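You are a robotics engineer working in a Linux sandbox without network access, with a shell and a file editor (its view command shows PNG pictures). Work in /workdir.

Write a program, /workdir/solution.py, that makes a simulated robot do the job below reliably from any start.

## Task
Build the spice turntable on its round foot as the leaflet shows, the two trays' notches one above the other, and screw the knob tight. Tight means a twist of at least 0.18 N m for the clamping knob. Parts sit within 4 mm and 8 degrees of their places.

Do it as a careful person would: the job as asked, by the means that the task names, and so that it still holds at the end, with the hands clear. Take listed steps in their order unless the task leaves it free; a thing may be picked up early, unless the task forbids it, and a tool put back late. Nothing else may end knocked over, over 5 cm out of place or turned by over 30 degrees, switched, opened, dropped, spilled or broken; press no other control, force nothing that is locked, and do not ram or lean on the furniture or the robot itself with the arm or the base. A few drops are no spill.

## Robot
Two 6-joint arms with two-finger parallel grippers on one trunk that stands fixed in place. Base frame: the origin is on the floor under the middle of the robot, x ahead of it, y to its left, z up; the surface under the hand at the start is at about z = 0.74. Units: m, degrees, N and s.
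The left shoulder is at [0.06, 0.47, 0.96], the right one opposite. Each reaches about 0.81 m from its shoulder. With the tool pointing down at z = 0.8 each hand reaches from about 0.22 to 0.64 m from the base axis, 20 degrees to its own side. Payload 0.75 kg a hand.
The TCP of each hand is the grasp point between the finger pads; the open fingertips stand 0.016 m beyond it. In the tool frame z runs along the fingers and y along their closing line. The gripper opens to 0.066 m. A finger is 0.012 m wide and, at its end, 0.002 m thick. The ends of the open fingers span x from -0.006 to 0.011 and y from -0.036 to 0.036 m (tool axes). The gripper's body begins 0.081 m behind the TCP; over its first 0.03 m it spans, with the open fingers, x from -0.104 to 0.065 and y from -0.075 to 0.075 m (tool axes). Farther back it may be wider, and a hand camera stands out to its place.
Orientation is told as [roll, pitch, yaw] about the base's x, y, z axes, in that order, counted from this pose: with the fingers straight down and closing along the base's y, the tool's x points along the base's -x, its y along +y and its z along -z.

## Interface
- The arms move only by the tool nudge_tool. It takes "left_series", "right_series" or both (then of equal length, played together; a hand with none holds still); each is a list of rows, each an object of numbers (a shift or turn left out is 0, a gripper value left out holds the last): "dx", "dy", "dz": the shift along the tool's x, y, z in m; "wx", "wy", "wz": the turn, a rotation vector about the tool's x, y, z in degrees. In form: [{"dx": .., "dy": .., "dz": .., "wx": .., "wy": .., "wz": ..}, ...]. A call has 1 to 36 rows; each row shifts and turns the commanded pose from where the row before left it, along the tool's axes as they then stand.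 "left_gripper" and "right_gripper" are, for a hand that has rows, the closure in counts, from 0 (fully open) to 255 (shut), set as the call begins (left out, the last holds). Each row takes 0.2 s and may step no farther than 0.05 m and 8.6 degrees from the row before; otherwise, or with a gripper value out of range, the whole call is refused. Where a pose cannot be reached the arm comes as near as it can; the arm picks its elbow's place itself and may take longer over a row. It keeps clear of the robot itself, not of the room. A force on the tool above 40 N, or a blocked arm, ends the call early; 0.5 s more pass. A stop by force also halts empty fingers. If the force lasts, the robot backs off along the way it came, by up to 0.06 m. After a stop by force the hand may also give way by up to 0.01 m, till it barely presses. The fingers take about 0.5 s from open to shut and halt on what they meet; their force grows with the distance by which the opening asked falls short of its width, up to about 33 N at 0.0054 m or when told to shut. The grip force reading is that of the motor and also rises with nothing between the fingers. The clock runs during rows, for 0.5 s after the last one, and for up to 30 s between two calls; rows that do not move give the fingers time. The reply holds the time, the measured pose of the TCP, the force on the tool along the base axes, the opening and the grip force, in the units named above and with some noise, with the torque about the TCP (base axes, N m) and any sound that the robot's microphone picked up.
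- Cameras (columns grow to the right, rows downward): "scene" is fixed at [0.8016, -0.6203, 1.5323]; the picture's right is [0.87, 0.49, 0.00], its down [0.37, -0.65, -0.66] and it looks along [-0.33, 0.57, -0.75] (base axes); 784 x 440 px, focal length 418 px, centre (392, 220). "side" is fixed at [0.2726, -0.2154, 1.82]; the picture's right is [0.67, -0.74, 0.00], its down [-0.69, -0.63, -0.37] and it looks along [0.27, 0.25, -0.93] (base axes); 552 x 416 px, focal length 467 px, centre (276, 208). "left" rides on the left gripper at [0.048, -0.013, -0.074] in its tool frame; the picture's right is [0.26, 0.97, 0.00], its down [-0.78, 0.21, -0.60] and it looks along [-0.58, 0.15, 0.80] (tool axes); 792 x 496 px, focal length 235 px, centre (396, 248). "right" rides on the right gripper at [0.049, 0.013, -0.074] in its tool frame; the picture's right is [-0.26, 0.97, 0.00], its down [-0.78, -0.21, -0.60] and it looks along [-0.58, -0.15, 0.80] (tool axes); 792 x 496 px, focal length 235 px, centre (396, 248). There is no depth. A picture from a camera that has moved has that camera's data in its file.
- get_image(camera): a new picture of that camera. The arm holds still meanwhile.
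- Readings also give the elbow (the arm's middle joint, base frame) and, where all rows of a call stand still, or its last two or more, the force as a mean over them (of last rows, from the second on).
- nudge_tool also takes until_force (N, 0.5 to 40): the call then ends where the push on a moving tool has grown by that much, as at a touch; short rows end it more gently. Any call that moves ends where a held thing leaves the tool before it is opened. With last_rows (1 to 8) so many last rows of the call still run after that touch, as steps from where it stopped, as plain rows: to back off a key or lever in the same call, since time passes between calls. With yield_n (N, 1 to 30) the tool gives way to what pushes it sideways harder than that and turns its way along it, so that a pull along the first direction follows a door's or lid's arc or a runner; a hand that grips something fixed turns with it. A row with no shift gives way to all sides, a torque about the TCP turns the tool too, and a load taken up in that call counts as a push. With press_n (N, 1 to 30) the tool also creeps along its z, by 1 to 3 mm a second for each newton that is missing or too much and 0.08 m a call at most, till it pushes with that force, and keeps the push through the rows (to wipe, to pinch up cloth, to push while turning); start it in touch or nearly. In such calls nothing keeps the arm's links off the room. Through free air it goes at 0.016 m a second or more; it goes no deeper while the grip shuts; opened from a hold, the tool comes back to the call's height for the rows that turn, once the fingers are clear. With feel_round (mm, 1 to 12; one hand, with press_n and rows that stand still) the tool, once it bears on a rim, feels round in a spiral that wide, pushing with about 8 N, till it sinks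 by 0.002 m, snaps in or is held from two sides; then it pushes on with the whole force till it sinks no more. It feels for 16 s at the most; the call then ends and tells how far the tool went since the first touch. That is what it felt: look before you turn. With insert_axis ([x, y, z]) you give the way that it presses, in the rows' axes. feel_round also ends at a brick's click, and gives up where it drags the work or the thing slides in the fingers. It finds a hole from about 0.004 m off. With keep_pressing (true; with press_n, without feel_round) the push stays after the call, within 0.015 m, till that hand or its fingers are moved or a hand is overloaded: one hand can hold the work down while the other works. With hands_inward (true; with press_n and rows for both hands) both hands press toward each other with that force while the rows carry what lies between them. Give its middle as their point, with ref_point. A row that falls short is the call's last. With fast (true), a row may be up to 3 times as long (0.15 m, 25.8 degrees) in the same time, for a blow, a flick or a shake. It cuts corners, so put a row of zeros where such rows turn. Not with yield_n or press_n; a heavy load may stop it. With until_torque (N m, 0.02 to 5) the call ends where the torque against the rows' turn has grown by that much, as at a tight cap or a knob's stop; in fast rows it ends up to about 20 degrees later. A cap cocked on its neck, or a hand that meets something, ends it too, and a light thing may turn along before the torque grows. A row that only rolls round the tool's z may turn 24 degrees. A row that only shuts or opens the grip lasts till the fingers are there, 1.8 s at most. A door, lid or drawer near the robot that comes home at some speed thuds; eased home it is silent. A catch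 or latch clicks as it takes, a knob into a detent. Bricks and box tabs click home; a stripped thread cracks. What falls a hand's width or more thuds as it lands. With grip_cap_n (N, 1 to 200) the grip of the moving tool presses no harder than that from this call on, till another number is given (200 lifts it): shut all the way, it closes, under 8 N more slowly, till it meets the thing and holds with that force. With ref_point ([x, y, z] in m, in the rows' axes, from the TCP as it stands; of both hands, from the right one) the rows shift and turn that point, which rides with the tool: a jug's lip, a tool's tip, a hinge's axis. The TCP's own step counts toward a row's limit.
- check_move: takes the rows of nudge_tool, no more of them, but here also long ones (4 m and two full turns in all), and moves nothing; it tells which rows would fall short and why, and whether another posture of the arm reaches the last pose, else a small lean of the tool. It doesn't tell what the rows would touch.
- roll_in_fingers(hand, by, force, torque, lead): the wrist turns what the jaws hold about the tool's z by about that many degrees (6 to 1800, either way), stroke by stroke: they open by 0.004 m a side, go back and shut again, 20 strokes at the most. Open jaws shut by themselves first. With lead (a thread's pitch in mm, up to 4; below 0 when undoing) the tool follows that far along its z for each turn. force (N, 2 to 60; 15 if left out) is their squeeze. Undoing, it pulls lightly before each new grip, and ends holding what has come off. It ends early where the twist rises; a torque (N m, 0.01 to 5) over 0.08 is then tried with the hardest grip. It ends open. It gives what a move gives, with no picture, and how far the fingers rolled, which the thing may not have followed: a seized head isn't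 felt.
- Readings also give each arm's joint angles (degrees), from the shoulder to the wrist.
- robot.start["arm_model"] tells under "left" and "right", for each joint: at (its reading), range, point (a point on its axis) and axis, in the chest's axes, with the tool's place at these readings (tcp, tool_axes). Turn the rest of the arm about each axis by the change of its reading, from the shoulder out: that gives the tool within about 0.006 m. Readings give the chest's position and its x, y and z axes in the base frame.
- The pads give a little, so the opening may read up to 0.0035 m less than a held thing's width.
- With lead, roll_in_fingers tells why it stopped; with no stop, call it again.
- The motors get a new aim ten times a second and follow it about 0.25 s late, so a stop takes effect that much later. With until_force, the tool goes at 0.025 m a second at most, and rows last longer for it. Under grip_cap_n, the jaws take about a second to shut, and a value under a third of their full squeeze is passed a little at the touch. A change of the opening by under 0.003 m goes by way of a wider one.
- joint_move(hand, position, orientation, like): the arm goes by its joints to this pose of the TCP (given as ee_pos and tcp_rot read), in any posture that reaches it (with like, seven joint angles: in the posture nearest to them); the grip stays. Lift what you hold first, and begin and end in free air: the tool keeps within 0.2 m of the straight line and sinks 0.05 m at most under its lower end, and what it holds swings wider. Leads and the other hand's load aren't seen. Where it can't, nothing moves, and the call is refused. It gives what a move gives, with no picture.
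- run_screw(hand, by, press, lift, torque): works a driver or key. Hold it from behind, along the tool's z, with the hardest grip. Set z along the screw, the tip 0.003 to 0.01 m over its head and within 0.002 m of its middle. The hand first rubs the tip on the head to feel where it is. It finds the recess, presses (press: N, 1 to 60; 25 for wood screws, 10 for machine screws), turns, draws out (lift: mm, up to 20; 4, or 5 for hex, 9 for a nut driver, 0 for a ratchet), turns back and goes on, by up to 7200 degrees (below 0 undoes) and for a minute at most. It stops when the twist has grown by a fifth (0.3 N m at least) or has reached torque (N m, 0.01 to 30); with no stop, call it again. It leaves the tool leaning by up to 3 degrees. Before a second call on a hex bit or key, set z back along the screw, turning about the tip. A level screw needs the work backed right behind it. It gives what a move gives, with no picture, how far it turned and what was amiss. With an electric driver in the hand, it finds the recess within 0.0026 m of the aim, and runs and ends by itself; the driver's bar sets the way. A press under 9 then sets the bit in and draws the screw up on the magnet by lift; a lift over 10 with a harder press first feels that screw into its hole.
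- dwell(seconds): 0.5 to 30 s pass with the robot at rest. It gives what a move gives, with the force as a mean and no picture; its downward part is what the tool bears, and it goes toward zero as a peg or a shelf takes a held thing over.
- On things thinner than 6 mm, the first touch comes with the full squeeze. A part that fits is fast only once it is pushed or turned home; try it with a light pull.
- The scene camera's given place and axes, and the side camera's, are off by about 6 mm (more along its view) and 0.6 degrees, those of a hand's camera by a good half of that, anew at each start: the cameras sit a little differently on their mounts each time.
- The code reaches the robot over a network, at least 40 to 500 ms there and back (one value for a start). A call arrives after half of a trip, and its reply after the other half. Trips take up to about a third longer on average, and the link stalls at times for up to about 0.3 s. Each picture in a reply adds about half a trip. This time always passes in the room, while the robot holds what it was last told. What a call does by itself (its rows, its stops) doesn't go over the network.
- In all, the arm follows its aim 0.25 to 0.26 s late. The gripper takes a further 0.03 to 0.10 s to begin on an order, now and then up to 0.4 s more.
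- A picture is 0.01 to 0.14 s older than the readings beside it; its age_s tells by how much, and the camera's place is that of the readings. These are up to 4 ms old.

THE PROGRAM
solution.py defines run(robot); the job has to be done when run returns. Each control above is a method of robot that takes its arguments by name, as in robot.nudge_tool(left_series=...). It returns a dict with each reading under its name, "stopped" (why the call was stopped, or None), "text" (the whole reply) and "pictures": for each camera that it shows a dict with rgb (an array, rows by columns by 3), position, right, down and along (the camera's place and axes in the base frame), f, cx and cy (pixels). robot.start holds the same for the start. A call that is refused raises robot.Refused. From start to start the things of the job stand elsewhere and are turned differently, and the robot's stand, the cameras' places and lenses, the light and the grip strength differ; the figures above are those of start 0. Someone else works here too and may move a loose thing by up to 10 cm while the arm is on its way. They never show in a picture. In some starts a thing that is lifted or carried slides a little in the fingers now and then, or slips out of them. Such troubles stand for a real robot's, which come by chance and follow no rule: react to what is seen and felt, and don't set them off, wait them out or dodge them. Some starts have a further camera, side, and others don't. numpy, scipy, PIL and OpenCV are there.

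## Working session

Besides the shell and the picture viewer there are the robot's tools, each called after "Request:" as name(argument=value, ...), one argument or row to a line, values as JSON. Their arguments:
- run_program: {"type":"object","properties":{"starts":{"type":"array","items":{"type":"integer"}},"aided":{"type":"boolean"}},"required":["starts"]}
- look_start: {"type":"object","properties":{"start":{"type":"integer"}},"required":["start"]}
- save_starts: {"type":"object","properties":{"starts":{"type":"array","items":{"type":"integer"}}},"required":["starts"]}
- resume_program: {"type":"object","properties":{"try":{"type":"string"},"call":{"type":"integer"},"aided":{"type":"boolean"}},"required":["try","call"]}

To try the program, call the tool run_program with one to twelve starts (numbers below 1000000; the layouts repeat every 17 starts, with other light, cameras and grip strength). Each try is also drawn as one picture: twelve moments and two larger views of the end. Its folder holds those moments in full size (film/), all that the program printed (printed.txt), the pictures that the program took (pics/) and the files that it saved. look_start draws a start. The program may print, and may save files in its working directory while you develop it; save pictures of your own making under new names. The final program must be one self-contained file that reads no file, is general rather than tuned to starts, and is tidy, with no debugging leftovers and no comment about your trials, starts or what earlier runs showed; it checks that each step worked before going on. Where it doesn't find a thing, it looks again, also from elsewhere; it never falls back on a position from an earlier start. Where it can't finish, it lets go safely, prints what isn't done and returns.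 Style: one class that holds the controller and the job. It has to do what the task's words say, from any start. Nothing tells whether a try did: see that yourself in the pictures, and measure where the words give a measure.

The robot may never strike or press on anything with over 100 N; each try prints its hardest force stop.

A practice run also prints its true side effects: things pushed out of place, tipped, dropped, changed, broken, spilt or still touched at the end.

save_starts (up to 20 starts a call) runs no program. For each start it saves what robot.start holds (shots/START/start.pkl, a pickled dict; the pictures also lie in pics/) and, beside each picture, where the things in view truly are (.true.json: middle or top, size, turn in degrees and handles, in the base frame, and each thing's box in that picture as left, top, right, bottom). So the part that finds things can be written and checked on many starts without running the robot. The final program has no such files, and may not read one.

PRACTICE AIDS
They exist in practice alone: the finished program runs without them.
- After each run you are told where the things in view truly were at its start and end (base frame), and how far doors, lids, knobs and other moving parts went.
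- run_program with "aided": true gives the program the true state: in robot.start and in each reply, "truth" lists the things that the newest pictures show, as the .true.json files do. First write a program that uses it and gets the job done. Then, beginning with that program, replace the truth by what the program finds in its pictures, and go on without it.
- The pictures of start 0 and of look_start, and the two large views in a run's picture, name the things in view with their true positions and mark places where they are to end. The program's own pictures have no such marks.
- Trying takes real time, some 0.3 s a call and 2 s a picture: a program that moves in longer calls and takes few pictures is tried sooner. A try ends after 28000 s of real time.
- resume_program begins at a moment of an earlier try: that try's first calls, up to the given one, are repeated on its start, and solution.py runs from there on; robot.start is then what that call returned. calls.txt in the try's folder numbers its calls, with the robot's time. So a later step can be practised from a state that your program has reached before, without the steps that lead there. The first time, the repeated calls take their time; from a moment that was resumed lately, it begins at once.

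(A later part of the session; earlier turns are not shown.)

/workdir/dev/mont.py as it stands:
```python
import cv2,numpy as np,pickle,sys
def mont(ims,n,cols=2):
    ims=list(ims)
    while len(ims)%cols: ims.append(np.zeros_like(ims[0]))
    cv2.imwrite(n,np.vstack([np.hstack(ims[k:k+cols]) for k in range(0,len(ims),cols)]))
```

View /workdir/runs/049_start205/film.png

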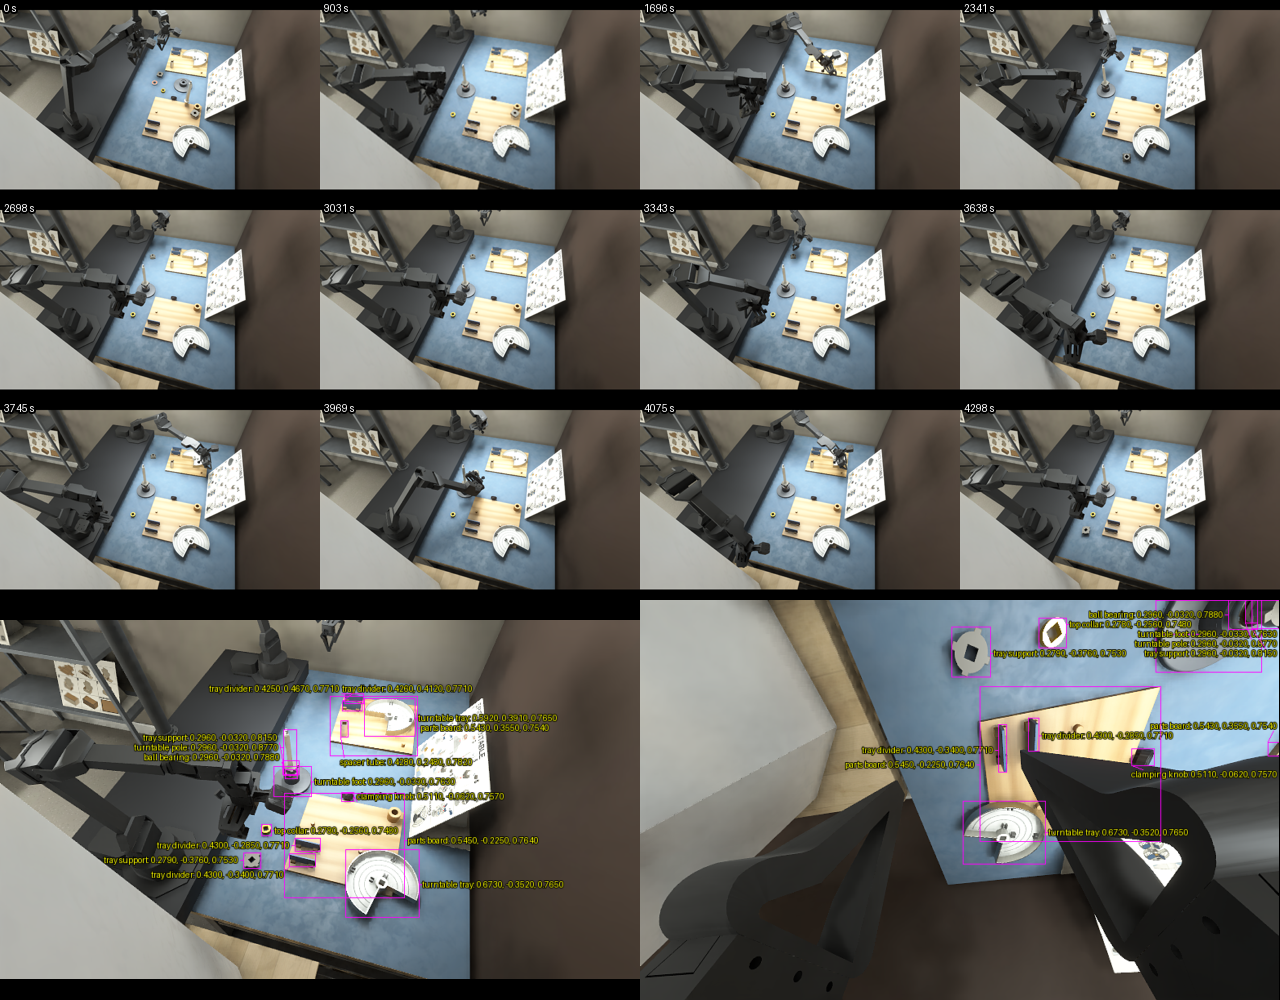

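```bash
cd /workdir; cat src/45_look.py src/47_find.py
```

```text
    def find_mount(self, arm, view):
        """Finds how a hand's camera sits from the fingers in its picture."""
        camera, deviations = self.cameras[arm.name], doubt(2.4, 2.6, 0.3, 0.3)
        for need, ahead in product((0.62, 0.55, 0.5), (0, 4, -4, 8, -8, 12, -12, 16, -16)):
            self.fade(camera, 0, deviations)
            self.errors[camera.slot] = shift(ahead * MM * Z)
            self.aim_views([view])
            if self.fit(arm.fingers, [view], need) >= need:
                self.loosen(camera, doubt(0.3, 0.3, 0.2, 0.2))
                self.fit(arm.fingers, [view], need)
                return True
        self.fade(camera, 0, deviations)
        return False

    def follow(self, things, views, node, slacks):
        """Fits things that ride on a node, giving it ever more slack till they match well. Returns the match."""
        start, best, need = (self.errors, self.covariance), None, FAIR_MATCH
        for slack in slacks:
            self.errors, self.covariance = start[0].copy(), start[1].copy()
            self.aim_views(views)
            self.loosen(node, slack)
            quality = self.fit(things, views, need)
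            if best is None or quality >= need:
                best, need = (quality, self.errors, self.covariance), max(GOOD_MATCH, quality + 0.1)
            if quality >= SURE_MATCH:
                break
        quality, self.errors, self.covariance = best
        self.aim_views(views)
        return quality

    def look(self, name):
        """A view, corrected by the things that stand free in it. Counts which of them fail to show."""
        view = self.take_view(name)
        things = [thing for thing in self.all_of(*INVENTORY) if thing.known and not thing.parent]
        traces = self.trace([thing for thing in things if thing.kind != "divider" or self.faces(thing, view)], [view])
        for trace in traces:
            trace.length = len(trace.local) * trace.gap
            trace.spread = np.sqrt(np.diag(self.covariance)[self.span(trace.thing)][:3].sum())
        for trace in sorted(traces, key=lambda trace: -trace.length / (trace.spread + 2 * MM)):
            thing, plain = trace.thing, trace.length > 170 + 3000 * trace.thing.shape.breadth
            quality = self.follow([thing], [view], thing, np.outer(range(1 + plain), TABLE_PLAY))
            thing.misses = (thing.misses + (quality < 0.3 and trace.length > 100)) * (quality < FAIR_MATCH)
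        return view

    def faces(self, thing, view):
        """Tells whether a thing shows broadly enough in a view to be told from a straight line."""
        return presence(thing.shape, (inverse(self.pose(thing)) @ view.pose)[:3, 3]) > 0.7

    def shows(self, things, views):
        return self.match(self.trace(things, views)) >= FAIR_MATCH

    def follow_load(self, arm, views):
        return self.follow([arm.held], views, arm.pinch, np.outer((1.5, 4, 8), GRIP_PLAY)) >= FAIR_MATCH

    def stack(self):
        """The parts that are in their places on the foot."""
        return [thing for thing in self.built(*PARTS) if thing.parent]

    def find_heading(self, pole, views):
        """Finds anew how the stack is turned on its bearing."""
        home = self.pose(pole.parent) @ POLE_SEAT @ turn(Z, yaw_of(inverse(self.pose(pole.parent)) @ self.pose(pole)))

        def rate(angle, need=np.inf):
            self.assume(pole, pole.parent, home @ turn(Z, angle * DEG), doubt(0.7, 0.5, 1.5, 6))
            return self.fit(self.stack(), views, need) - 0.03 * abs(np.sign(angle))

        rate(max(range(-45, 315 if self.built("tray") else 45, 15), key=rate), FAIR_MATCH)

    def watch(self, afresh=False):
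        """Looks with both hands at the stack, at what lies loose on it and at the loads. Returns the views."""
        views = [self.look(arm.name) for arm in self.arms]
        for pole in self.built("pole"):
            for thing in self.stack():
                if thing is not pole:
                    self.fade(thing, 0.8, SEAT_PLAY * (2.5 if thing.kind == "divider" else 1))
            if self.follow(self.stack(), views, pole, np.outer((1, 3), POLE_PLAY)) < GOOD_MATCH or afresh:
                self.find_heading(pole, views)
        for thing in self.things:
            if thing.known and not thing.built and thing.parent in self.things:
                self.follow([thing], views, thing, [SEAT_PLAY, doubt(2, 8, 5, 5), doubt(2, 30, 5, 10)])
        for arm in self.arms:
            if arm.held:
                self.follow_load(arm, views)
        return views

    def sees(self, arm, thing):
        """Tells whether a thing shows at or near its place, and corrects that place."""
        if not thing.parent:
            slacks = [0.3 * TABLE_PLAY, 1.5 * TABLE_PLAY, doubt(3, 1.5, 4, 4)]
            return self.follow([thing], [self.look(arm.name)], thing, slacks) >= FAIR_MATCH
        if thing is arm.held and self.follow_load(arm, [self.look(arm.name)]):
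            return True
        return self.shows(self.stack() if thing.built else [thing], self.watch())

    def forget(self, thing):
        self.assume(thing, None, self.pose(thing), np.zeros(6))
        thing.known, thing.misses = False, 3
    # ------------------------------------------------------------ finding

    def keep(self, view):
        """Gives a view a copy of its camera's node, so that it stays good when the arm moves on."""
        node = self.add_node(None, view.pose, np.zeros(6))
        copy = np.linalg.solve(self.motion(node)[:, self.span(node)], self.motion(view.camera))
        self.covariance[self.span(node)] = copy @ self.covariance
        self.covariance[:, self.span(node)] = self.covariance @ copy.T
        view.camera, view.live = node, False
        return view

    def mask(self, view):
        """Notes where a view is not covered by the arms or the leaflet, and where no known edge lies."""
        free = np.ones(view.image.shape[:2], np.uint8)
        for pixel, depth, radius in zip(*project(view, view.balls[:, :3]), view.balls[:, 3]):
            if depth > 0.03:
                cv2.circle(free, pixel.astype(int).tolist(), int(radius * view.focal / depth), 0, -1)
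        known = [(thing.shape, self.pose(thing)) for thing in self.things if thing.known]
        for shape, pose in view.fingers + [item for item in known if item[0] is shape_of("leaflet")]:
            corners, depths = project(view, carry(pose, shape.faces))
            for face in np.rint(corners[depths.min(1) > 4 * MM]).astype(np.int32):
                cv2.fillConvexPoly(free, face, 0)
        view.uncovered = cv2.erode(free, np.ones((7, 7)), borderValue=0)
        view.tints = tints(view)
        for shape, pose in known:
            pixels = project(view, carry(pose, outline(view, shape, pose, known, 2500).local))[0]
            free[tuple(np.rint(pixels).astype(int).T[::-1])] = 0
            if len(pixels) and shape.breadth < 0.045:
                cv2.fillConvexPoly(free, cv2.convexHull(np.int32(pixels)), 0)
        view.unexplained = view.uncovered * cv2.erode(free, np.ones((5, 5)))

    def ground_heights(self, kind, shelf):
        """For each cell of the ground, the height of the table, of a broader thing on it, or of a shelf above it."""
        heights = np.where(GROUND[..., 0] < STAND_EDGE, STAND, TABLE)
        for thing in self.things:
            floor = {"left board": 0.012, "right board": 0.012, "tray": 0.004, "foot": 0.0125}.get(thing.kind)
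            broader = thing.shape.breadth > 1.55 * shape_of(kind).breadth
            if thing.known and floor and broader and (thing is shelf or not thing.parent):
                pose = self.pose(thing)
                level = np.dstack([GROUND, np.full(heights.shape, pose[2, 3] + floor / 2)]).reshape(-1, 3)
                inside = distance(thing.shape, carry(inverse(upright(pose)), level)).reshape(heights.shape) < 0
                heights[inside] = np.maximum(heights[inside], pose[2, 3] + floor)
        return heights

    def candidates(self, kind, views, heights, area, fallen, perch):
        """The likeliest poses of a shape: many are drawn by chance, and the best ones bred on."""
        shape, random = shape_of(kind), self.random
        if "board" in kind:
            chances = over_ground(wood, views, heights) * ((GROUND[..., 1] > 0) == ("left" in kind))
        else:
            chances = over_ground(lambda view: clutter(view, kind), views, heights)
        chances = cv2.GaussianBlur(chances * area, (0, 0), shape.breadth / 3 / CELL).ravel() ** 4 + 1e-12
        count = 15000 if fallen else 8000
        places = GROUND.reshape(-1, 2)[random.choice(len(chances), count, p=chances / chances.sum())]
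        tilts = [0, 15, 30, 45, 60, 75, 90, 90, 90, 120, 180] if shape.height < 0.1 else [87, 90]
        poses = (shift(np.c_[places, np.zeros(count)]) @ turn(Z, random.uniform(0, 7, count))
                 @ turn(X, random.choice(tilts, count) * fallen * DEG) @ shift(-shape.middle))
        blurs = np.geomspace(max(shape.breadth / 8, 3 * MM), 1.2 * MM, 6 + 2 * fallen)

        def rated(poses, blur):
            poses = at_rest(shape, poses, heights, perch)
            inside = np.minimum(2.5 * value_at(area, carry(poses, shape.middle)), 1)
            return poses, likeness(views, kind, poses, blur)[0] * inside

        rises = np.outer(random.uniform(-perch / 2, perch, count), Z)
        poses, scores = rated(shift(rises) @ at_rest(shape, poses, heights), blurs[0])
        for stage, blur in enumerate(blurs):
            best = poses[leaders(shape, poses, scores, blur * (stage + 1) / 2, max(40 >> stage, 6))]
            twists = random.normal(size=(len(best), 1200 // len(best), 6))
            twists *= doubt(blur / MM, blur / MM, 1.5 * fallen * blur / shape.radius / DEG, blur / shape.breadth / DEG)
            twists[:, ::4] *= (0.2, 0.2, 0, 0.2, 0.2, 0)
            twists[:, ::4, 5] = random.integers(0, 24, twists[:, ::4].shape[:2]) * 15 * DEG
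            if fallen and kind == "pole":
                # A lying pole also matches fairly when slid along itself or turned end for end.
                slides = random.normal(0, 0.02, (*twists[:, 1::4].shape[:2], 1))
                twists[:, 1::4] = slides * np.pad(best[:, None, :3, 2], ((0, 0), (0, 0), (0, 3)))
                twists[:, 1::8, 3:] = np.pi * unit(best[:, None, 2, :3])
            twists[:, 0] = 0
            turns = shift(shape.middle) @ turn(twists[..., 3:]) @ shift(-shape.middle)
            brood = shift(twists[..., :3]) @ best[:, None] @ turns
            poses, scores = rated(brood.reshape(-1, 4, 4), blur)
            winners = scores.reshape(len(best), -1).argmax(1) + np.arange(len(best)) * twists.shape[1]
            poses, scores = poses[winners], scores[winners]
        return poses[leaders(shape, poses, scores, 0.02, len(self.missing(kind)) + 1)]

    def try_out(self, thing, pose, deviations, views, need):
        """Fits a missing thing near a pose in the views that show it best, and returns the match."""
        self.assume(thing, None, pose, deviations)
        views = [view for view in views if self.faces(thing, view)]
        traces = sorted(self.trace([thing], views), key=lambda trace: -len(trace.local) * trace.gap)
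        quality = self.fit([thing], [trace.view for trace in traces[:4]], need, 1 + 8 * thing.shape.breadth)
        self.loosen(thing, np.minimum(deviations / 3, doubt(1, 1, 2, 0.05 / thing.shape.breadth)))
        thing.known = False
        thing.known = quality >= need and not self.overlaps(thing.shape, self.pose(thing))
        return quality

    def overlaps(self, shape, pose):
        points = carry(pose, shape.middle + 0.8 * (shape.points - shape.middle))
        return any(np.mean(distance(thing.shape, carry(inverse(self.pose(thing)), points)) < -MM) > 0.15
                   or norm(carry(self.pose(thing), thing.shape.middle) - carry(pose, shape.middle))
                   < (0.02 if shape is thing.shape else 0.008)
                   for thing in self.things if thing.known)

    def missing(self, *kinds):
        return [thing for thing in self.things if not thing.known and thing.kind in (kinds or INVENTORY)]

    def offers(self, kind, views, fallen, shelf, near):
        """Poses at which a missing thing may be, each with its worth."""
        heights, lasts, thing = self.ground_heights(kind, shelf), self.last_poses(kind), self.missing(kind)[0]
        if shelf:
            area = cv2.dilate(np.float32(np.abs(heights - self.pose(shelf)[2, 3] - 2 * MM) < 2.1 * MM), np.ones((9, 9)))
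        elif near:
            area = np.float32(norm(GROUND - near.spot[:2], axis=2) < near.radius) * (heights < STAND)
        else:
            area = table_top(views) if kind in SMALL else np.float32(heights < STAND)
        poses = self.candidates(kind, views, heights, area, fallen, 0.04 * (shelf in self.built("tray")))
        if lasts and not fallen:
            poses = np.r_[poses, lasts, at_rest(thing.shape, np.array(lasts), heights)]
        for pose, colour in zip(poses, likeness(views, kind, poses, MM)[1]):
            flat = tilt_of(pose) < 0.5 * DEG and pose[2, 3] < value_at(heights, pose[:3, 3]) + MM
            steady = kind in FURNITURE or flat and not fallen
            for height, tilt in [(12, 2)] if kind == "tray" else [(0.5, 0.2), (2, 0.5)] if steady else [(40, 8)]:
                deviations = doubt(40, height, tilt, 10)
                worth = self.try_out(thing, pose, deviations, views, np.inf)
                if worth:
                    break
            pose = thing.fitted if worth >= FAIR_MATCH else pose
            colour = max(colour, *likeness(views, kind, pose[None], MM)[1])
            strayed = min((norm((pose - last)[:2, 3]) for last in lasts), default=0.1)
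            worth -= max(0.45 - colour, 0) * (kind in TINTS) / (1 + (strayed < 0.01)) + np.clip(strayed - 0.17, 0, 0.08)
            spot = carry(pose, thing.shape.middle)
            close = any(norm(spot - view.pose[:3, 3]) < 0.2 + 2 * thing.shape.radius
                        for view in views if self.faces(thing, view))
            sure = worth >= (0.47 if kind in FURNITURE else 0.53) and (close or not (fallen or kind == "divider"))
            yield Record(kind=kind, pose=pose, deviations=deviations, worth=worth, spot=spot, sure=sure)

    def find(self, kinds, views, fallen=False, shelf=None, near=None):
        """Finds what is missing of some kinds, the best matches first. Returns the best of the other offers."""
        kinds = [kind for kind in kinds if self.missing(kind)]
        self.aim_views(views)
        for view in views if kinds else ():
            self.mask(view)
        offers = [offer for kind in kinds for offer in self.offers(kind, views, fallen, shelf, near)]
        offers.sort(key=lambda offer: -offer.worth)
        for offer in offers:
            if offer.sure and self.missing(offer.kind) and not self.overlaps(shape_of(offer.kind), offer.pose):
                self.try_out(self.missing(offer.kind)[0], offer.pose, offer.deviations, views, FAIR_MATCH)
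        return list({offer.kind: offer for offer in offers[::-1] if self.missing(offer.kind)}.values())

    def find_in_racks(self, views):
        for board, x in product(self.all_of("left board", "right board"), (0.06, 0.115)):
            rack = self.pose(board) @ shift((-x if "left" in board.kind else x, -0.115, 0.012)) @ turn(Z, np.pi / 2)
            if (self.missing("divider") and not self.built("foot") and board.known
                    and not self.overlaps(shape_of("divider"), rack)):
                self.try_out(self.missing("divider")[0], rack, doubt(8, 0.5, 1.5, 1), views, FAIR_MATCH)

    def all_of(self, *kinds):
        return [thing for thing in self.things if thing.kind in kinds]

    def last_poses(self, *kinds):
        """Where missing things were last seen, if they ever were."""
        return [self.pose(thing) for thing in self.missing(*kinds) if self.pose(thing)[2, 3] > 0]

    def register(self, view):
        """Corrects a view's pose by the large things in it, and tells whether that worked."""
        things = [thing for thing in self.all_of(*FURNITURE, *LARGE) if thing.known and thing.parent is None]
        return any(self.fit(things, [view], GOOD_MATCH) >= GOOD_MATCH for _ in range(4))

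    def study(self, wanted, views):
        """Finds wanted things in views, the large ones first. Returns spots worth a closer look."""
        for kinds in (LARGE, FURNITURE, LARGE):
            for view in views:
                view.good = view.good or self.register(view)
            for thing in wanted:
                thing.known &= thing.kind not in kinds
            good = [view for view in views if view.good]
            hints = self.find(kinds, good)
        if any(self.cameras[view.name].arm for view in good):
            self.find_in_racks(good)
            hints += self.find(SMALL, good)
            places = [Record(kind=hint.kind, spot=hint.spot, radius=0.04) for hint in hints if hint.kind in SMALL]
            places += [Record(kind=kind, spot=pose[:3, 3], radius=0.15)
                       for kind in SMALL for pose in self.last_poses(kind)]
            hints += self.find(SMALL + ["tray"], good, fallen=True)
            for place in places:
                hints += self.find([place.kind], good, fallen=True, near=place)
            for shelf in self.built("tray") + self.all_of("stand"):
                hints += self.find({thing.kind for thing in wanted if thing.tried}, good, fallen=True, shelf=shelf)
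        spots = []
        for hint in sorted(hints, key=lambda hint: -hint.worth):
            if self.missing(hint.kind) and all(norm(hint.spot - spot) > 0.04 for spot in spots):
                spots.append(hint.spot)
        return spots

    def lookouts(self, spots):
        """Arms and postures for a close look at each of the spots, high enough for what is missing."""
        floor = TABLE + 0.06 + max(thing.shape.height for thing in self.missing(*PARTS) or self.all_of("tube"))
        for spot, arm in product(spots, self.arms):
            ahead = spot - arm.shoulder[:3, 3]
            away, lean, aside = np.array(list(product((0.11, 0.16, 0.22, 0.3), (20, 0, -20, 40), range(-50, 51, 25)))).T
            tools = (shift(spot) @ turn(Z, np.arctan2(ahead[1], ahead[0]) + aside * DEG) @ turn(Y, -lean * DEG)
                     @ POINTING_DOWN @ shift(np.outer(away, (0.2, 0, -1))))
            postures = self.solve(arm, tools)
            costs = strain(postures) + away / 0.05 + np.abs(lean - 20) / 40 + self.random.uniform(0, 0.7, len(tools))
            x, _, z = tools[:, :3, 3].T
            costs[(self.clearance(arm, postures) < 0.025) | (z < floor) | (x < STAND_EDGE + 0.06)] = np.inf
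            for side in (-50, 50) if spot[1] * arm.side >= 0 else ():
                if np.isfinite(costs.min()):
                    yield arm, postures[np.argmin(costs + np.abs(aside - side) / 20)]

    def tour(self):
        """Arms and postures for looking over the whole table from above."""
        stations = (0.48, 0.12, 20), (0.31, 0.12, 0), (0.55, 0.37, 15), (0.34, 0.4, 0)
        for arm, (x, y, lean) in product(self.arms, stations):
            yield arm, self.overhead(arm, x, y, lean)

    def overhead(self, arm, x=0.34, y=0.4, lean=0):
        heading = turn(Z, (y - 0.47) * arm.side)
        return self.solve(arm, shift((x, y * arm.side, 1.045)) @ heading @ turn(Y, -lean * DEG) @ POINTING_DOWN)

    def gather(self, lookouts):
        """New views from those of the lookouts that have a clear way, and from the fixed cameras."""
        views = []
        for arm, posture in lookouts:
            if self.clearance(arm, posture[None])[0] > 0.02 and self.route(arm, posture) is not None:
                self.travel(arm, posture)
                self.open_wide(arm)
                views.append(self.keep(self.take_view(arm.name)))
        return views + [self.keep(self.take_view(name)) for name, camera in self.cameras.items() if not camera.arm]

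    def search(self):
        """Looks for all that is missing: where it was last, over the whole table, and closely at likely spots."""
        wanted, views, count = self.missing(), [], len(self.nodes)
        spots = [np.r_[pose[:2, 3], TABLE] for pose in self.last_poses(*PARTS)]
        for thing in wanted:
            thing.misses = 0
        try:
            for attempt in range(7):
                if self.missing(*PARTS):
                    views = views[-22:] + self.gather(self.tour() if attempt in (1, 4) else self.lookouts(spots[:4]))
                    spots = self.study(wanted, views)
        finally:
            self.drop_nodes(count)
        for thing, tray in product(wanted, self.built("tray")):
            x, y, z = carry(inverse(self.pose(tray)) @ self.pose(thing), thing.shape.middle)
            if thing.known and np.hypot(x, y) < 0.105 and z > 0:
                self.assume(thing, tray, self.pose(thing), doubt(2, 2, 3, 3))
```

```bash
cd /workdir; grep get_image runs/049_start205/calls.txt | awk '$1>185 && $1<225 {printf "%s ", $1}'; W=740 ./p 049_start205 202 203 206 207
```

```text
189 191 192 194 195 202 203 206 207 215 217 218 219 221 223 
```

View /workdir/v/m.jpg

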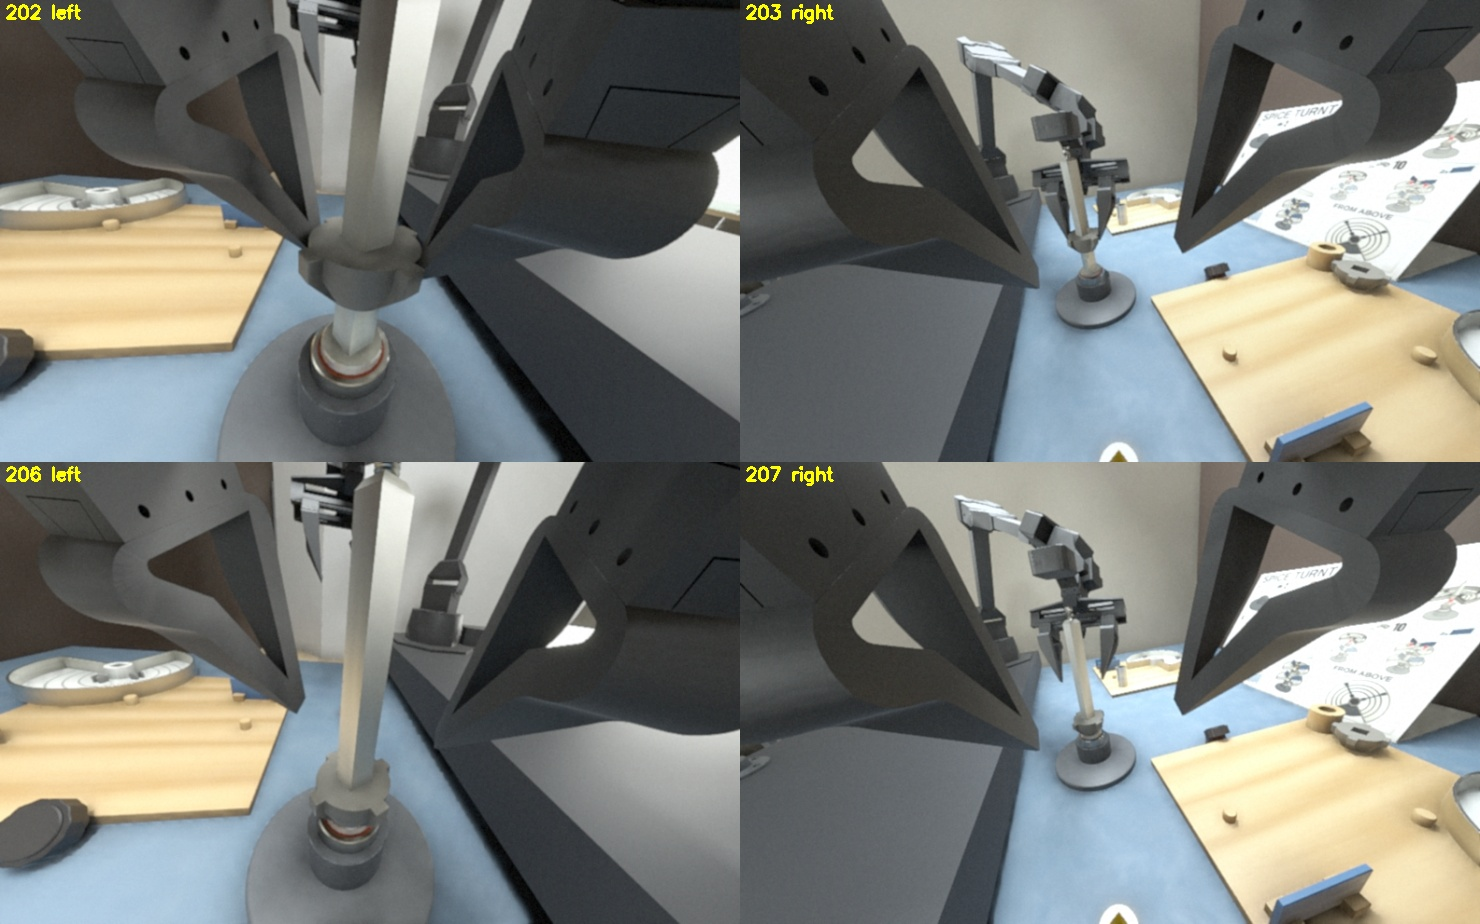

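```bash
cd /workdir; cat src/40_filter.py; cat dev/harness.py
```

```text
class TurntableBuilder:
    """The controller and the job."""

    def __init__(self, robot):
        self.robot = robot
        self.random = np.random.default_rng(0)
        self.nodes, self.things, self.arms, self.cameras = [], [], [], {}
        self.errors, self.covariance = np.zeros((0, 4, 4)), np.zeros((0, 0))
        for name, side in (("left", 1), ("right", -1)):
            self.arms.append(self.add_arm(name, side))
        for name, picture in robot.start["pictures"].items():
            if name not in self.cameras:
                self.cameras[name] = self.add_node(None, self.camera_pose(picture), doubt(5, 11, 0.5, 0.5), arm=None)
        self.add_thing("stand", shift(STAND * Z), doubt(2, 2, 0.1, 0.1))
        for kind, count in INVENTORY.items():
            for _ in range(count):
                self.forget(self.add_thing(kind, np.eye(4), np.zeros(6)))

    # ------------------------------------------------------------ the filter

    def add_node(self, parent, step, deviations, **more):
        """A pose in the filter: its parent's pose, then a known step, then an estimated error."""
        node = Record(slot=len(self.nodes), parent=parent, step=step, **more)
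        self.nodes.append(node)
        self.errors = np.concatenate([self.errors, [np.eye(4)]])
        self.covariance = np.pad(self.covariance, (0, 6))
        self.loosen(node, deviations)
        return node

    def drop_nodes(self, count):
        """Keeps only so many of the filter's nodes."""
        self.nodes, self.errors = self.nodes[:count], self.errors[:count]
        self.covariance = self.covariance[:6 * count, :6 * count]

    def add_arm(self, name, side):
        start = self.robot.start
        arm = Record(name=name, side=side, links=[], held=None, joints=None, bias=np.zeros(6), push=np.zeros(3),
                     trend=np.zeros(6), shoulder=shift((0.06, 0.47 * side, 0.96)), wall=WALLS[name], leaning=False)
        arm.base = self.add_node(None, arm.shoulder, doubt(3, 3, 0.1, 0.1))
        for axis in JOINT_AXES:
            deviations = doubt(0.4, 0.4, 0.05, 0.05) + np.r_[0, 0, 0, axis] * (2.5 if axis[0] else 1.0) * DEG
            arm.links.append(self.add_node((arm.links or [arm.base])[-1], np.eye(4), deviations))
        arm.hand = self.add_node(arm.links[-1], FLANGE, HAND_WOBBLE)
        arm.pinch = self.add_node(arm.hand, shift(PINCH), np.zeros(6))
        arm.fingers = [self.add_node(arm.hand, np.eye(4), np.zeros(6), kind=kind, shape=shape_of(kind))
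                       for kind in ("near finger", "far finger")]
        self.read_arm(arm, start)
        arm.command = self.command_for(arm, arm.joints, arm.trend)
        picture = start["pictures"].get(name) or self.robot.get_image(camera=name)["pictures"][name]
        mount = inverse(arm.shoulder @ tool_pose(arm.joints)) @ self.camera_pose(picture)
        self.cameras[name] = self.add_node(arm.hand, mount, doubt(2.5, 3.5, 0.3, 0.3), arm=arm)
        return arm

    def add_thing(self, kind, pose, deviations):
        thing = self.add_node(None, pose, deviations, kind=kind, shape=shape_of(kind), known=True, built=False,
                              dropped=False, misses=0, tried=[])
        self.things.append(thing)
        return thing

    def pose(self, node):
        return np.eye(4) if node is None else self.pose(node.parent) @ node.step @ self.errors[node.slot]

    @staticmethod
    def span(node):
        return slice(6 * node.slot, 6 * node.slot + 6)

    def loosen(self, node, deviations):
        self.covariance[self.span(node), self.span(node)] += np.diag(np.square(deviations))

    def fade(self, node, keep, deviations):
        """Keeps only a share of what is known about a node's error."""
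        self.errors[node.slot] = from_twist(keep * to_twist(self.errors[node.slot]))
        self.covariance[self.span(node)] *= keep
        self.covariance[:, self.span(node)] *= keep
        self.loosen(node, deviations * np.sqrt(1 - keep ** 2))

    def assume(self, thing, parent, pose, deviations):
        """Takes a thing to be at a pose, riding on a parent from now on."""
        thing.parent, thing.step, thing.known, thing.misses = parent, inverse(self.pose(parent)) @ pose, True, 0
        self.fade(thing, 0, deviations)

    def motion(self, node):
        """How a node moves, as a twist about the base's origin, with each error in the filter."""
        result = np.zeros((6, len(self.covariance)))
        while node is not None:
            pose, block = self.pose(node), result[:, self.span(node)]
            block[:3, :3] = block[3:, 3:] = pose[:3, :3]
            block[:3, 3:] = np.cross(pose[:3, 3], pose[:3, :3].T).T
            node = node.parent
        return result

    def read_arm(self, arm, reply):
        reading = shift(reply[arm.name + "_ee_pos"])
        reading[:3, :3] = Rotation.from_euler("xyz", reply[arm.name + "_tcp_rot"], degrees=True).as_matrix()
        joints = joints_for(inverse(arm.shoulder) @ reading @ POINTING_DOWN)
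        if arm.joints is not None:
            self.fade(arm.hand, np.exp(-0.02 - np.abs(joints - arm.joints).max() / 0.6), HAND_WOBBLE)
        arm.joints, arm.reply = joints, reply
        arm.width, arm.twist = reply[arm.name + "_width"], reply[arm.name + "_torque"][2]
        for finger, sign in zip(arm.fingers, (-1, 1)):
            finger.step = shift(sign * arm.width / 2 * Y)
        for link, step in zip(arm.links, joint_steps(joints)):
            link.step = step

    # ------------------------------------------------------------ seeing

    @staticmethod
    def camera_pose(picture):
        pose = shift(picture["position"])
        pose[:3, :3] = Rotation.from_matrix(np.c_[picture["right"], picture["down"], picture["along"]]).as_matrix()
        return pose

    def take_view(self, name, picture=None):
        picture = picture or self.robot.get_image(camera=name)["pictures"][name]
        camera = self.cameras[name]
        view = Record(name=name, camera=camera, live=True, good=not camera.arm, focal=picture["f"], fields={},
                      centre=np.array([picture["cx"], picture["cy"]]) - 0.5,
                      image=cv2.GaussianBlur(np.asarray(picture["rgb"], np.float32), (0, 0), 0.6))
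        balls = np.concatenate([self.arm_balls(arm, arm.joints[None], arm.width)[0]
                                for arm in self.arms if arm is not camera.arm])
        view.balls = balls[balls[:, 3] > 0]
        self.aim_views([view])
        return view

    def aim_views(self, views):
        """Brings views up to date with the filter."""
        for view in views:
            pose = self.pose(view.camera)
            if view.live:
                view.fingers = [(finger.shape, self.pose(finger)) for arm in self.arms for finger in arm.fingers]
            else:
                view.fingers = [(shape, pose @ inverse(view.pose) @ place) for shape, place in view.fingers]
            view.pose = pose

    def trace(self, things, views):
        """The outlines of things in the views that show them."""
        blockers = [(thing.shape, self.pose(thing)) for thing in self.things if thing.known]
        traces = []
        for view, thing in product(views, things):
            trace = outline(view, thing.shape, self.pose(thing), view.fingers + blockers)
            trace.view, trace.thing = view, thing
            if len(trace.local) >= 12:
                traces.append(trace)
        return traces

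    def match(self, traces):
        """The share of the outlines that lies on edges of the pictures."""
        found = total = 1e-9
        for trace in traces:
            pixels, depth = project(trace.view, carry(self.pose(trace.thing), trace.local))
            offsets, clear = seek_edges(trace.view, pixels, trace.normal, 1.2)
            weights = np.where(trace.rim, 1.0, 0.5)
            slack = np.minimum(0.8 + 0.25 * MM * trace.view.focal / depth, 2)
            found += np.sum(weights * np.minimum(1.5 * clear, 1) * (np.abs(offsets) < slack))
            total += weights.sum()
        return found / (total + 4)

    def sweep(self, traces, size, reach):
        """A coarse search, as far as the filter and a reach in pixels allow, for where the outlines meet edges."""
        probes, across = [], []
        for trace in traces:
            some = slice(None, None, len(trace.local) // 100 + 1)
            pixels, _, slopes = pixel_slopes(trace.view, carry(self.pose(trace.thing), trace.local[some]))
            probes.append((trace.view, pixels, slopes @ trace.lever, doubled(trace.normal[some])))
            across.extend(np.einsum("ij,ijk->ik", trace.normal[some], slopes @ trace.lever))
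        _, blurs, ways = np.linalg.svd(np.array(across) / np.sqrt(len(across)), full_matrices=False)
        if norm(blurs) < 1.8:
            return np.zeros(size)
        ways, blurs = ways[blurs > 0.25], blurs[blurs > 0.25]
        blur = norm(np.minimum(blurs, reach))
        tries = self.random.normal(size=(int(np.clip(200 * blur, 400, 3000)), len(ways)))
        tries *= np.minimum(reach / blurs, 1.1)
        tries[0] = 0
        for scale in [s for s in (16, 16, 8, 8, 8, 4, 4, 4) if s < blur / 1.5] + [2, 2, 2, 1, 1]:
            score = -0.15 * np.sum(tries ** 2, 1)
            for view, pixels, slopes, normals in probes:
                moved = pixels + (tries @ (slopes.reshape(-1, size) @ ways.T).T).reshape(len(tries), -1, 2)
                score += np.einsum("ijk,jk->i", sample(edge_field(view, scale), (moved + 0.5) / scale - 0.5), normals)
            best = tries[np.argsort(-score)[:20]]
            scatter = self.random.normal(size=(400, len(ways))) * self.random.uniform(0.15, 1, (400, 1))
            tries = np.r_[best, np.repeat(best, 20, 0) + scatter * np.minimum(scale / blurs, 0.9)]
        return best[0] @ ways

    def fit(self, things, views, need, reach=np.inf):
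        """Fits things to views and returns the match. The filter takes in a good fit."""
        traces = self.trace(things, views)
        if not traces:
            return 0.0
        motions = {(id(t.view), t.thing.slot): self.motion(t.thing) - self.motion(t.view.camera) for t in traces}
        stacked = np.concatenate(list(motions.values()))
        sizes, ways = np.linalg.eigh(stacked @ self.covariance @ stacked.T)
        gain = self.covariance @ stacked.T @ ways[:, sizes > 1e-13] / np.sqrt(sizes[sizes > 1e-13])
        before, size = self.errors, gain.shape[1]

        def apply(change):
            self.errors = before @ from_twist((gain @ change).reshape(-1, 6))
            self.aim_views(views)

        def with_levers(found):
            found = [t for t in found if (id(t.view), t.thing.slot) in motions]
            for t in found:
                t.lever = motions[id(t.view), t.thing.slot] @ gain
            return found

        change = self.sweep(with_levers(traces), size, reach)
        for spread, anew in ((3, change.any()), (2.5, False), (2, False), (1.5, True), (1.2, False), (1.2, False)):
            apply(change)
            traces = with_levers(self.trace(things, views)) if anew else traces
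            information, pull = np.eye(size), -change
            for trace in traces:
                pixels, depth, slopes = pixel_slopes(trace.view, carry(self.pose(trace.thing), trace.local))
                slopes = np.einsum("ij,ijk->ik", trace.normal, slopes) @ trace.lever
                offsets, clear = seek_edges(trace.view, pixels, trace.normal, spread)
                noise = 0.3 ** 2 + (0.12 * MM * trace.view.focal / depth) ** 2
                weights = clear / (1 + offsets ** 2 / (0.3 * spread ** 2 + 3 * noise)) ** 2
                weights *= min(1, 30 / max(weights.sum(), 1)) / noise
                # A whole outline may show a little too large or too small.
                swell = np.sum(trace.normal * (pixels - pixels.mean(0)), 1)
                swell *= np.sqrt(noise / np.mean(swell ** 2 + 1))
                weighted = slopes.T * weights
                weighted -= np.outer(weighted @ swell, weights * swell) / (1 + weights @ swell ** 2)
                information += weighted @ slopes
                pull = pull + weighted @ offsets
            change = change + np.linalg.solve(information, pull)
        apply(change)
        quality = self.match(traces) if change @ change < 30 + size else 0.0
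        for thing in things:
            thing.fitted = self.pose(thing)
        if quality >= need:
            self.covariance -= gain @ (np.eye(size) - np.linalg.inv(information)) @ gain.T
        else:
            apply(np.zeros(size))
        return quality

from kit import *
import traceback
U=doubt(1,1,1,1)
START=int(os.getcwd().split('start')[-1]) if 'start' in os.getcwd() else 0
class Counter:
    def __init__(s,r): s.r=r; s.start=r.start; s.Refused=r.Refused; s.n=0; s.t=0; s.f=open('calls.pkl','wb'); s.truth=r.start.get('truth'); pickle.dump(r.start,open('start.pkl','wb'))
    def __getattr__(s,k):
        def f(**a):
            if os.path.exists('/workdir/STOP') or os.path.exists('STOP') or s.n>=s.most: raise SystemError('stopped')
            s.n+=1; r=getattr(s.r,k)(**a); s.t=r.get('t',s.t); s.truth=r.get('truth') or s.truth
            pickle.dump((s.n,k,a,{**r,'pictures':{c:{**p,'rgb':None} for c,p in (r.get('pictures') or {}).items()}}),s.f); s.f.flush()
            if k!='get_image':
                ex=[l for l in r['text'].split('\n') if not l.startswith(('left_','right_','t:','chest','stop','head pan')) and 'joints allow' not in l]
                if ex or r['stopped']: print('   !!',s.n,k,r['stopped'],ex)
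            return r
        return f
    most=2000
def err(T,kind,pose):
    ts=[t for t in T or [] if kind_of(t)==kind]
    if not ts: return ''
    c=carry(pose,shape_of(kind).middle); t=min(ts,key=lambda t:norm(c-t['centre']))
    return f"e{norm(c-t['centre'])*1e3:.0f}"+(f"t{t['tilt']}" if t['tilt'] else '')
class Dev(TurntableBuilder):
    loud=False; skip=0; until=None; most_troubles=12
    def say(s,*a): print(f'[{s.robot.n} {s.robot.t:.0f}s]',*a); sys.stdout.flush()
    watching=False
    def draw(s,v): cv2.imwrite(f'o{v.n:04d}.jpg',picture(s,v))
    def look(s,name):
        s.qs=[]; v=super().look(name); v.n=s.robot.n; s.say('look',name,len(s.qs),' '.join(f'{k[:4]}{int(q*100)}' for k,q in s.qs if q<.45)); s.qs=None
        s.pending=getattr(s,'pending',[])+[v]; return v
    def flush(s):
        for v in getattr(s,'pending',[]): s.aim_views([v]); s.draw(v)
        s.pending=[]
    def send(s,*a,**k): s.flush(); return super().send(*a,**k)
    def follow(s,things,views,node,slacks):
        p0=s.pose(node); q=super().follow(things,views,node,slacks)
        if getattr(s,'qs',None) is not None: s.qs.append((things[0].kind,q))
        else: s.say('  fit','stack' if len(things)>1 else things[0].kind,int(q*100),[int(100*s.match(s.trace(things,[v]))) for v in views] if len(things)==1 else '',np.round(to_twist(s.errors[node.slot] if node not in s.things else inverse(p0)@s.pose(node))/U,1))
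        return q
    def find_heading(s,p,views):
        y=yaw_of(s.pose(p)); super().find_heading(p,views); s.say('  heading',round(wrap(yaw_of(s.pose(p))-y)/DEG,1),int(100*s.match(s.trace(s.stack(),views))))
    def line_up(s,arm,anchor,place,within):
        super().line_up(arm,anchor,place,within); T=s.robot.truth
        if T:
            def off(th):
                c=carry(s.pose(th),th.shape.middle); ts=[t for t in T if kind_of(t)==th.kind]
                if not ts: return np.full(4,np.nan)
                t=min(ts,key=lambda t:norm(c-t['centre'])); return np.r_[(c-t['centre'])*1e3,wrap(yaw_of(s.pose(th))/DEG-t['yaw'],90)]
            s.say('# lined',arm.held.kind,'vision error',np.round(off(arm.held)-off(anchor),1))
    def drive(s,arm,path,free=True):
        want=s.tool_at(arm,path[-1]); p0=s.pose(arm.hand); super().drive(arm,path,free); M=s.pose(arm.hand)
        s.say('move' if free else 'push',arm.name[0],len(path),'by',np.round((want-p0)[:3,3]*1e3,1),'err',np.round((M-want)[:3,3]*1e3,1),round(norm(to_twist(inverse(want)@M)[3:])/DEG,1),'F',np.array(arm.reply[arm.name+'_force']),'w',round(arm.width*1e3,1))
    def close_on(s,p,spare=False):
        s.say('# take',p.thing.kind,p.arm.name,f'cost {getattr(p,"cost",-1):.1f} lean',round(float(np.arctan2(-p.grasp[2,0],abs(p.grasp[2,2]))/DEG)),'drop',getattr(p,'drop',''),s.pose(p.thing)[:3,3]); super().close_on(p,spare)
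    def put_aside(s,p): s.say('# aside',p.thing.kind); return super().put_aside(p)
    def nudge(s,p): s.say('## nudge',p.thing.kind,p.arm.name,(s.pose(p.thing)@p.ends)[:,:3,3].ravel()); return super().nudge(p)
    where=(.15,1); chance={}; drop_now=False; drops=0
    def bring_over(s,arm,*a):
        s.dice=getattr(s,'dice',None) or np.random.default_rng(START)
        s.drop_now=s.dice.random()<s.chance.get(arm.held.kind,s.chance.get('*',0))*(.3 if arm.held.dropped else 1)
        try: super().bring_over(arm,*a)
        finally: s.drop_now=False
    def play(s,arm,poses):
        if s.drop_now and arm.held:
            s.drop_now=False; k=max(int(len(poses)*s.dice.uniform(*s.where)),1); super().play(arm,poses[:k])
            s.say('## TEST DROP',arm.held.kind,s.pose(arm.held)[:3,3]); s.grip(arm,arm.width+.012); s.grip(arm,0); poses=poses[k-1:k]
        super().play(arm,poses)
    def lift(s,arm):
        r=super().lift(arm); s.say('# lifted',arm.held.kind,r,err(s.robot.truth,arm.held.kind,s.pose(arm.held)),'T',round(tilt_of(s.pose(arm.held))/DEG)); return r
    def spin(s,a): s.say('## spin',round(a/DEG)); super().spin(a)
    def study(s,w,views):
        r=super().study(w,views)
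        s.say('## study',''.join(str(int(v.good)) for v in views),' '.join(f"{t.kind[:4]}:{err(s.robot.truth,t.kind,s.pose(t))+('T%d'%(tilt_of(s.pose(t))/DEG) if tilt_of(s.pose(t))>.04 else '') if t.known else 'MISSING'}" for t in w)); return r
    def true(s,*kinds):
        if not s.robot.truth: return ''
        f=[t for t in s.robot.truth if kind_of(t)=='foot']; s.foot0=np.r_[f[0]['centre'][:2],0] if f else getattr(s,'foot0',0)
        return ' '.join(f"{kind_of(t)[:4]}{np.round((t['centre']-s.foot0)*1e3)}y{t['yaw']}t{t['tilt']}" for t in s.robot.truth if kind_of(t) in kinds and norm((t['centre']-s.foot0)[:2])<.1)
    def sits(s,step,anchor):
        r=super().sits(step,anchor)
        if r: s.say('## seat',step.name,s.true(step.kind))
        return r
    def hand_over(s,t): s.say('## hand over',t.give.thing.kind,round(t.cost,1)); return super().hand_over(t)
    def roll(s,a,g): super().roll(a,g); s.tw=getattr(s,'tw',[])+[a.twist]
    def stroke(s,a,k,gently):
        s.tw=[]; r=super().stroke(a,k,gently); s.say('# stroke',round(r,2),np.array(s.tw[1:]),s.true('knob','pole')); return r
    def straighten(s):
        s.watch(); s.say('## lean',s.true('knob','pole','tray')); super().straighten()
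    def note_trouble(s,e):
        s.flush(); s.say('### TROUBLE',e,[f.name for f in traceback.extract_tb(e.__traceback__)][1:]); s.most_troubles-=1
        if s.most_troubles<0: raise SystemError('too many troubles')
    def persist(s,action):
        return True if s.skip else super().persist(action)
    def note_done(s,name):
        if s.skip: s.skip-=1; return
        s.flush(); s.ndone=getattr(s,'ndone',0)+1; s.say('=== done',name,'cpu',round(time.process_time()))
        pickle.dump({k:v for k,v in s.__dict__.items() if k not in('robot','skip','most_troubles','until')},open(f'ck{s.robot.n}.pkl','wb'))
        if name==s.until: raise SystemError('until')
def main(robot,resume=None,cls=Dev,job=None,**more):
    out=sys.stdout; sys.stdout=open('out.txt','w'); t=time.time(); os.system('cp /workdir/dev/core.py core_used.txt')
    try:
        if resume:
            b=cls.__new__(cls); b.__dict__.update(pickle.load(open(resume,'rb'))); b.robot=Counter(robot); b.skip=b.ndone
        else: b=cls(Counter(robot))
        hook(b); b.__dict__.update(more); job(b) if job else b.run()
    except Exception: print('### CRASH'); traceback.print_exc(file=sys.stdout,limit=-4)
    print('=== real',round(time.time()-t),'cpu',round(time.process_time())); sys.stdout.flush(); sys.stdout=out
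```

```bash
cd /workdir; cat dev/kit.py; cat runs/049_start205/pics/206_left.json; ls runs/049_start205/pics | grep -E "^(000|20[0-9])_"; ls shots | tr '\n' ' '; ls dev | tr '\n' ' '
```

```text
import sys,pickle,time,os,json
sys.path.insert(0,'/workdir/dev'); sys.path.insert(0,'/workdir')
from core import *
from mont import mont
np.set_printoptions(suppress=True,linewidth=200,precision=2)
def start_of(s): return Record(start=pickle.load(open(f'/workdir/shots/{s}/start.pkl','rb')))
def kind_of(t):
    k=t['name'].split()[-1]
    return ('left board' if t['centre'][1]>0 else 'right board') if k=='board' else k
def true_pose(t): return shift([*t['centre'][:2],t['foot_top_z'][0]])@turn(Z,t['yaw']*DEG)
def from_truth(b,tr,sig=doubt(.5,.3,.1,.4)):
    for t in tr:
        if kind_of(t) in DRAWINGS and not t['tilt']: b.add_thing(kind_of(t),true_pose(t),sig)
def picture(b,view,things=None,k=1,balls=None,crop=None):
    im=cv2.resize(np.ascontiguousarray(view.image[...,::-1]),None,fx=k,fy=k,interpolation=cv2.INTER_CUBIC); im=(255*(np.clip(im,0,255)/255.)**.75).astype(np.uint8)
    known=[t for t in b.things if t.known]; bl=[(t.shape,b.pose(t)) for t in known]+view.fingers
    for sh,po in (bl if things is None else [(t.shape,b.pose(t)) for t in things]):
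        o=outline(view,sh,po,bl,most=3000)
        for u in (project(view,carry(po,o.local))[0]+.5)*k-.5: cv2.circle(im,(int(round(u[0])),int(round(u[1]))),0 if k<3 else 1,(0,255,0),-1)
    if balls is not None:
        uv,z=project(view,balls[:,:3])
        for u,d,r in zip((uv+.5)*k,z,balls[:,3]):
            if d>.02: cv2.circle(im,(int(u[0]),int(u[1])),int(r*view.focal/d*k),(0,200,255),1)
    if crop is not None:
        u=(project(view,np.array(crop[0]))[0]+.5)*k; im=cv2.getRectSubPix(im,(crop[1],crop[2]),(float(round(u[0]))+.5,float(round(u[1]))+.5))
    return np.ascontiguousarray(im[::-1,::-1]) if view.name in('left','right') else im
import glob
def rundir(d): return '/workdir/runs/'+d[:-1] if d.endswith('/') else glob.glob(f'/workdir/runs/{d}*')[0]
def calls(d):
    f=open(rundir(d)+'/calls.pkl','rb'); out=[]
    try:
        while 1: out.append(pickle.load(f))
    except EOFError: return out
class Replay:
    """plays back a try's replies in order"""
    Refused=ValueError
    def __init__(s,d,stop=None):
        s.c=calls(d); s.d=rundir(d); s.i=0; s.stop=stop; s.start=pickle.load(open(s.d+'/start.pkl','rb')) if os.path.exists(s.d+'/start.pkl') else {}
        fs=sorted(glob.glob(s.d+'/pics/*.png'),key=lambda f:int(os.path.basename(f).split('_')[0])); g=[c for c in s.c if c[1]=='get_image']; s.files={c[0]:f for c,f in zip(g,fs[-len(g):])}
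    def reply(s,n):
        n,kk,aa,r=s.c[n-1]
        if kk=='get_image': r={**r,'pictures':{aa['camera']:{**r['pictures'][aa['camera']],'rgb':cv2.imread(s.files[n])[...,::-1]}}}
        return r
    def __getattr__(s,k):
        def f(**a):
            if s.i==s.stop: raise KeyboardInterrupt
            assert s.c[s.i][1]==k,(s.c[s.i][:2],k); s.i+=1; return s.reply(s.i)
        return f

def hook(b):
    import core
    core.print=lambda *a: b.note_trouble(a[1]) if a[0]=='Trouble:' else b.note_done(a[1]) if a[0]=='Done:' else print(*a)
000_left.json
000_left.png
000_right.json
000_right.png
000_scene.json
000_scene.png
000_side.json
000_side.png
201_left.json
201_left.png
202_right.json
202_right.png
207_left.json
207_left.png
0 1 10 11 12 13 14 15 16 17 18 19 2 3 4 5 6 7 8 9 P.pkl P2.pkl __pycache__ base.py bench.py bench.sh core.py det.sh dist.py divr.py ed.py f1.py f2.py f3.py f4.py f5.py f6.py fall.py fallback_041.py fallback_044.py fallback_048.py fric.py harness.py job1.py kin.pkl kit.py launch.py lay.py mem.py mock.py mock2.py mockall.sh mont.py pm.py pole16.py pole16b.py refind.py rel.py rp.py steps.py t1.py t2.py t3.py t4.py t5.py t6.py t7.py t8.py t9.py tr.py tube118.py tube118b.py vis.py cat: runs/049_start205/pics/206_left.json: No such file or directory
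```

Request:
save_starts(
  starts=[205],
)

```text
shots/205: start.pkl, pics/000_scene.true.json, pics/000_right.true.json, pics/000_left.true.json, pics/000_side.true.json
```

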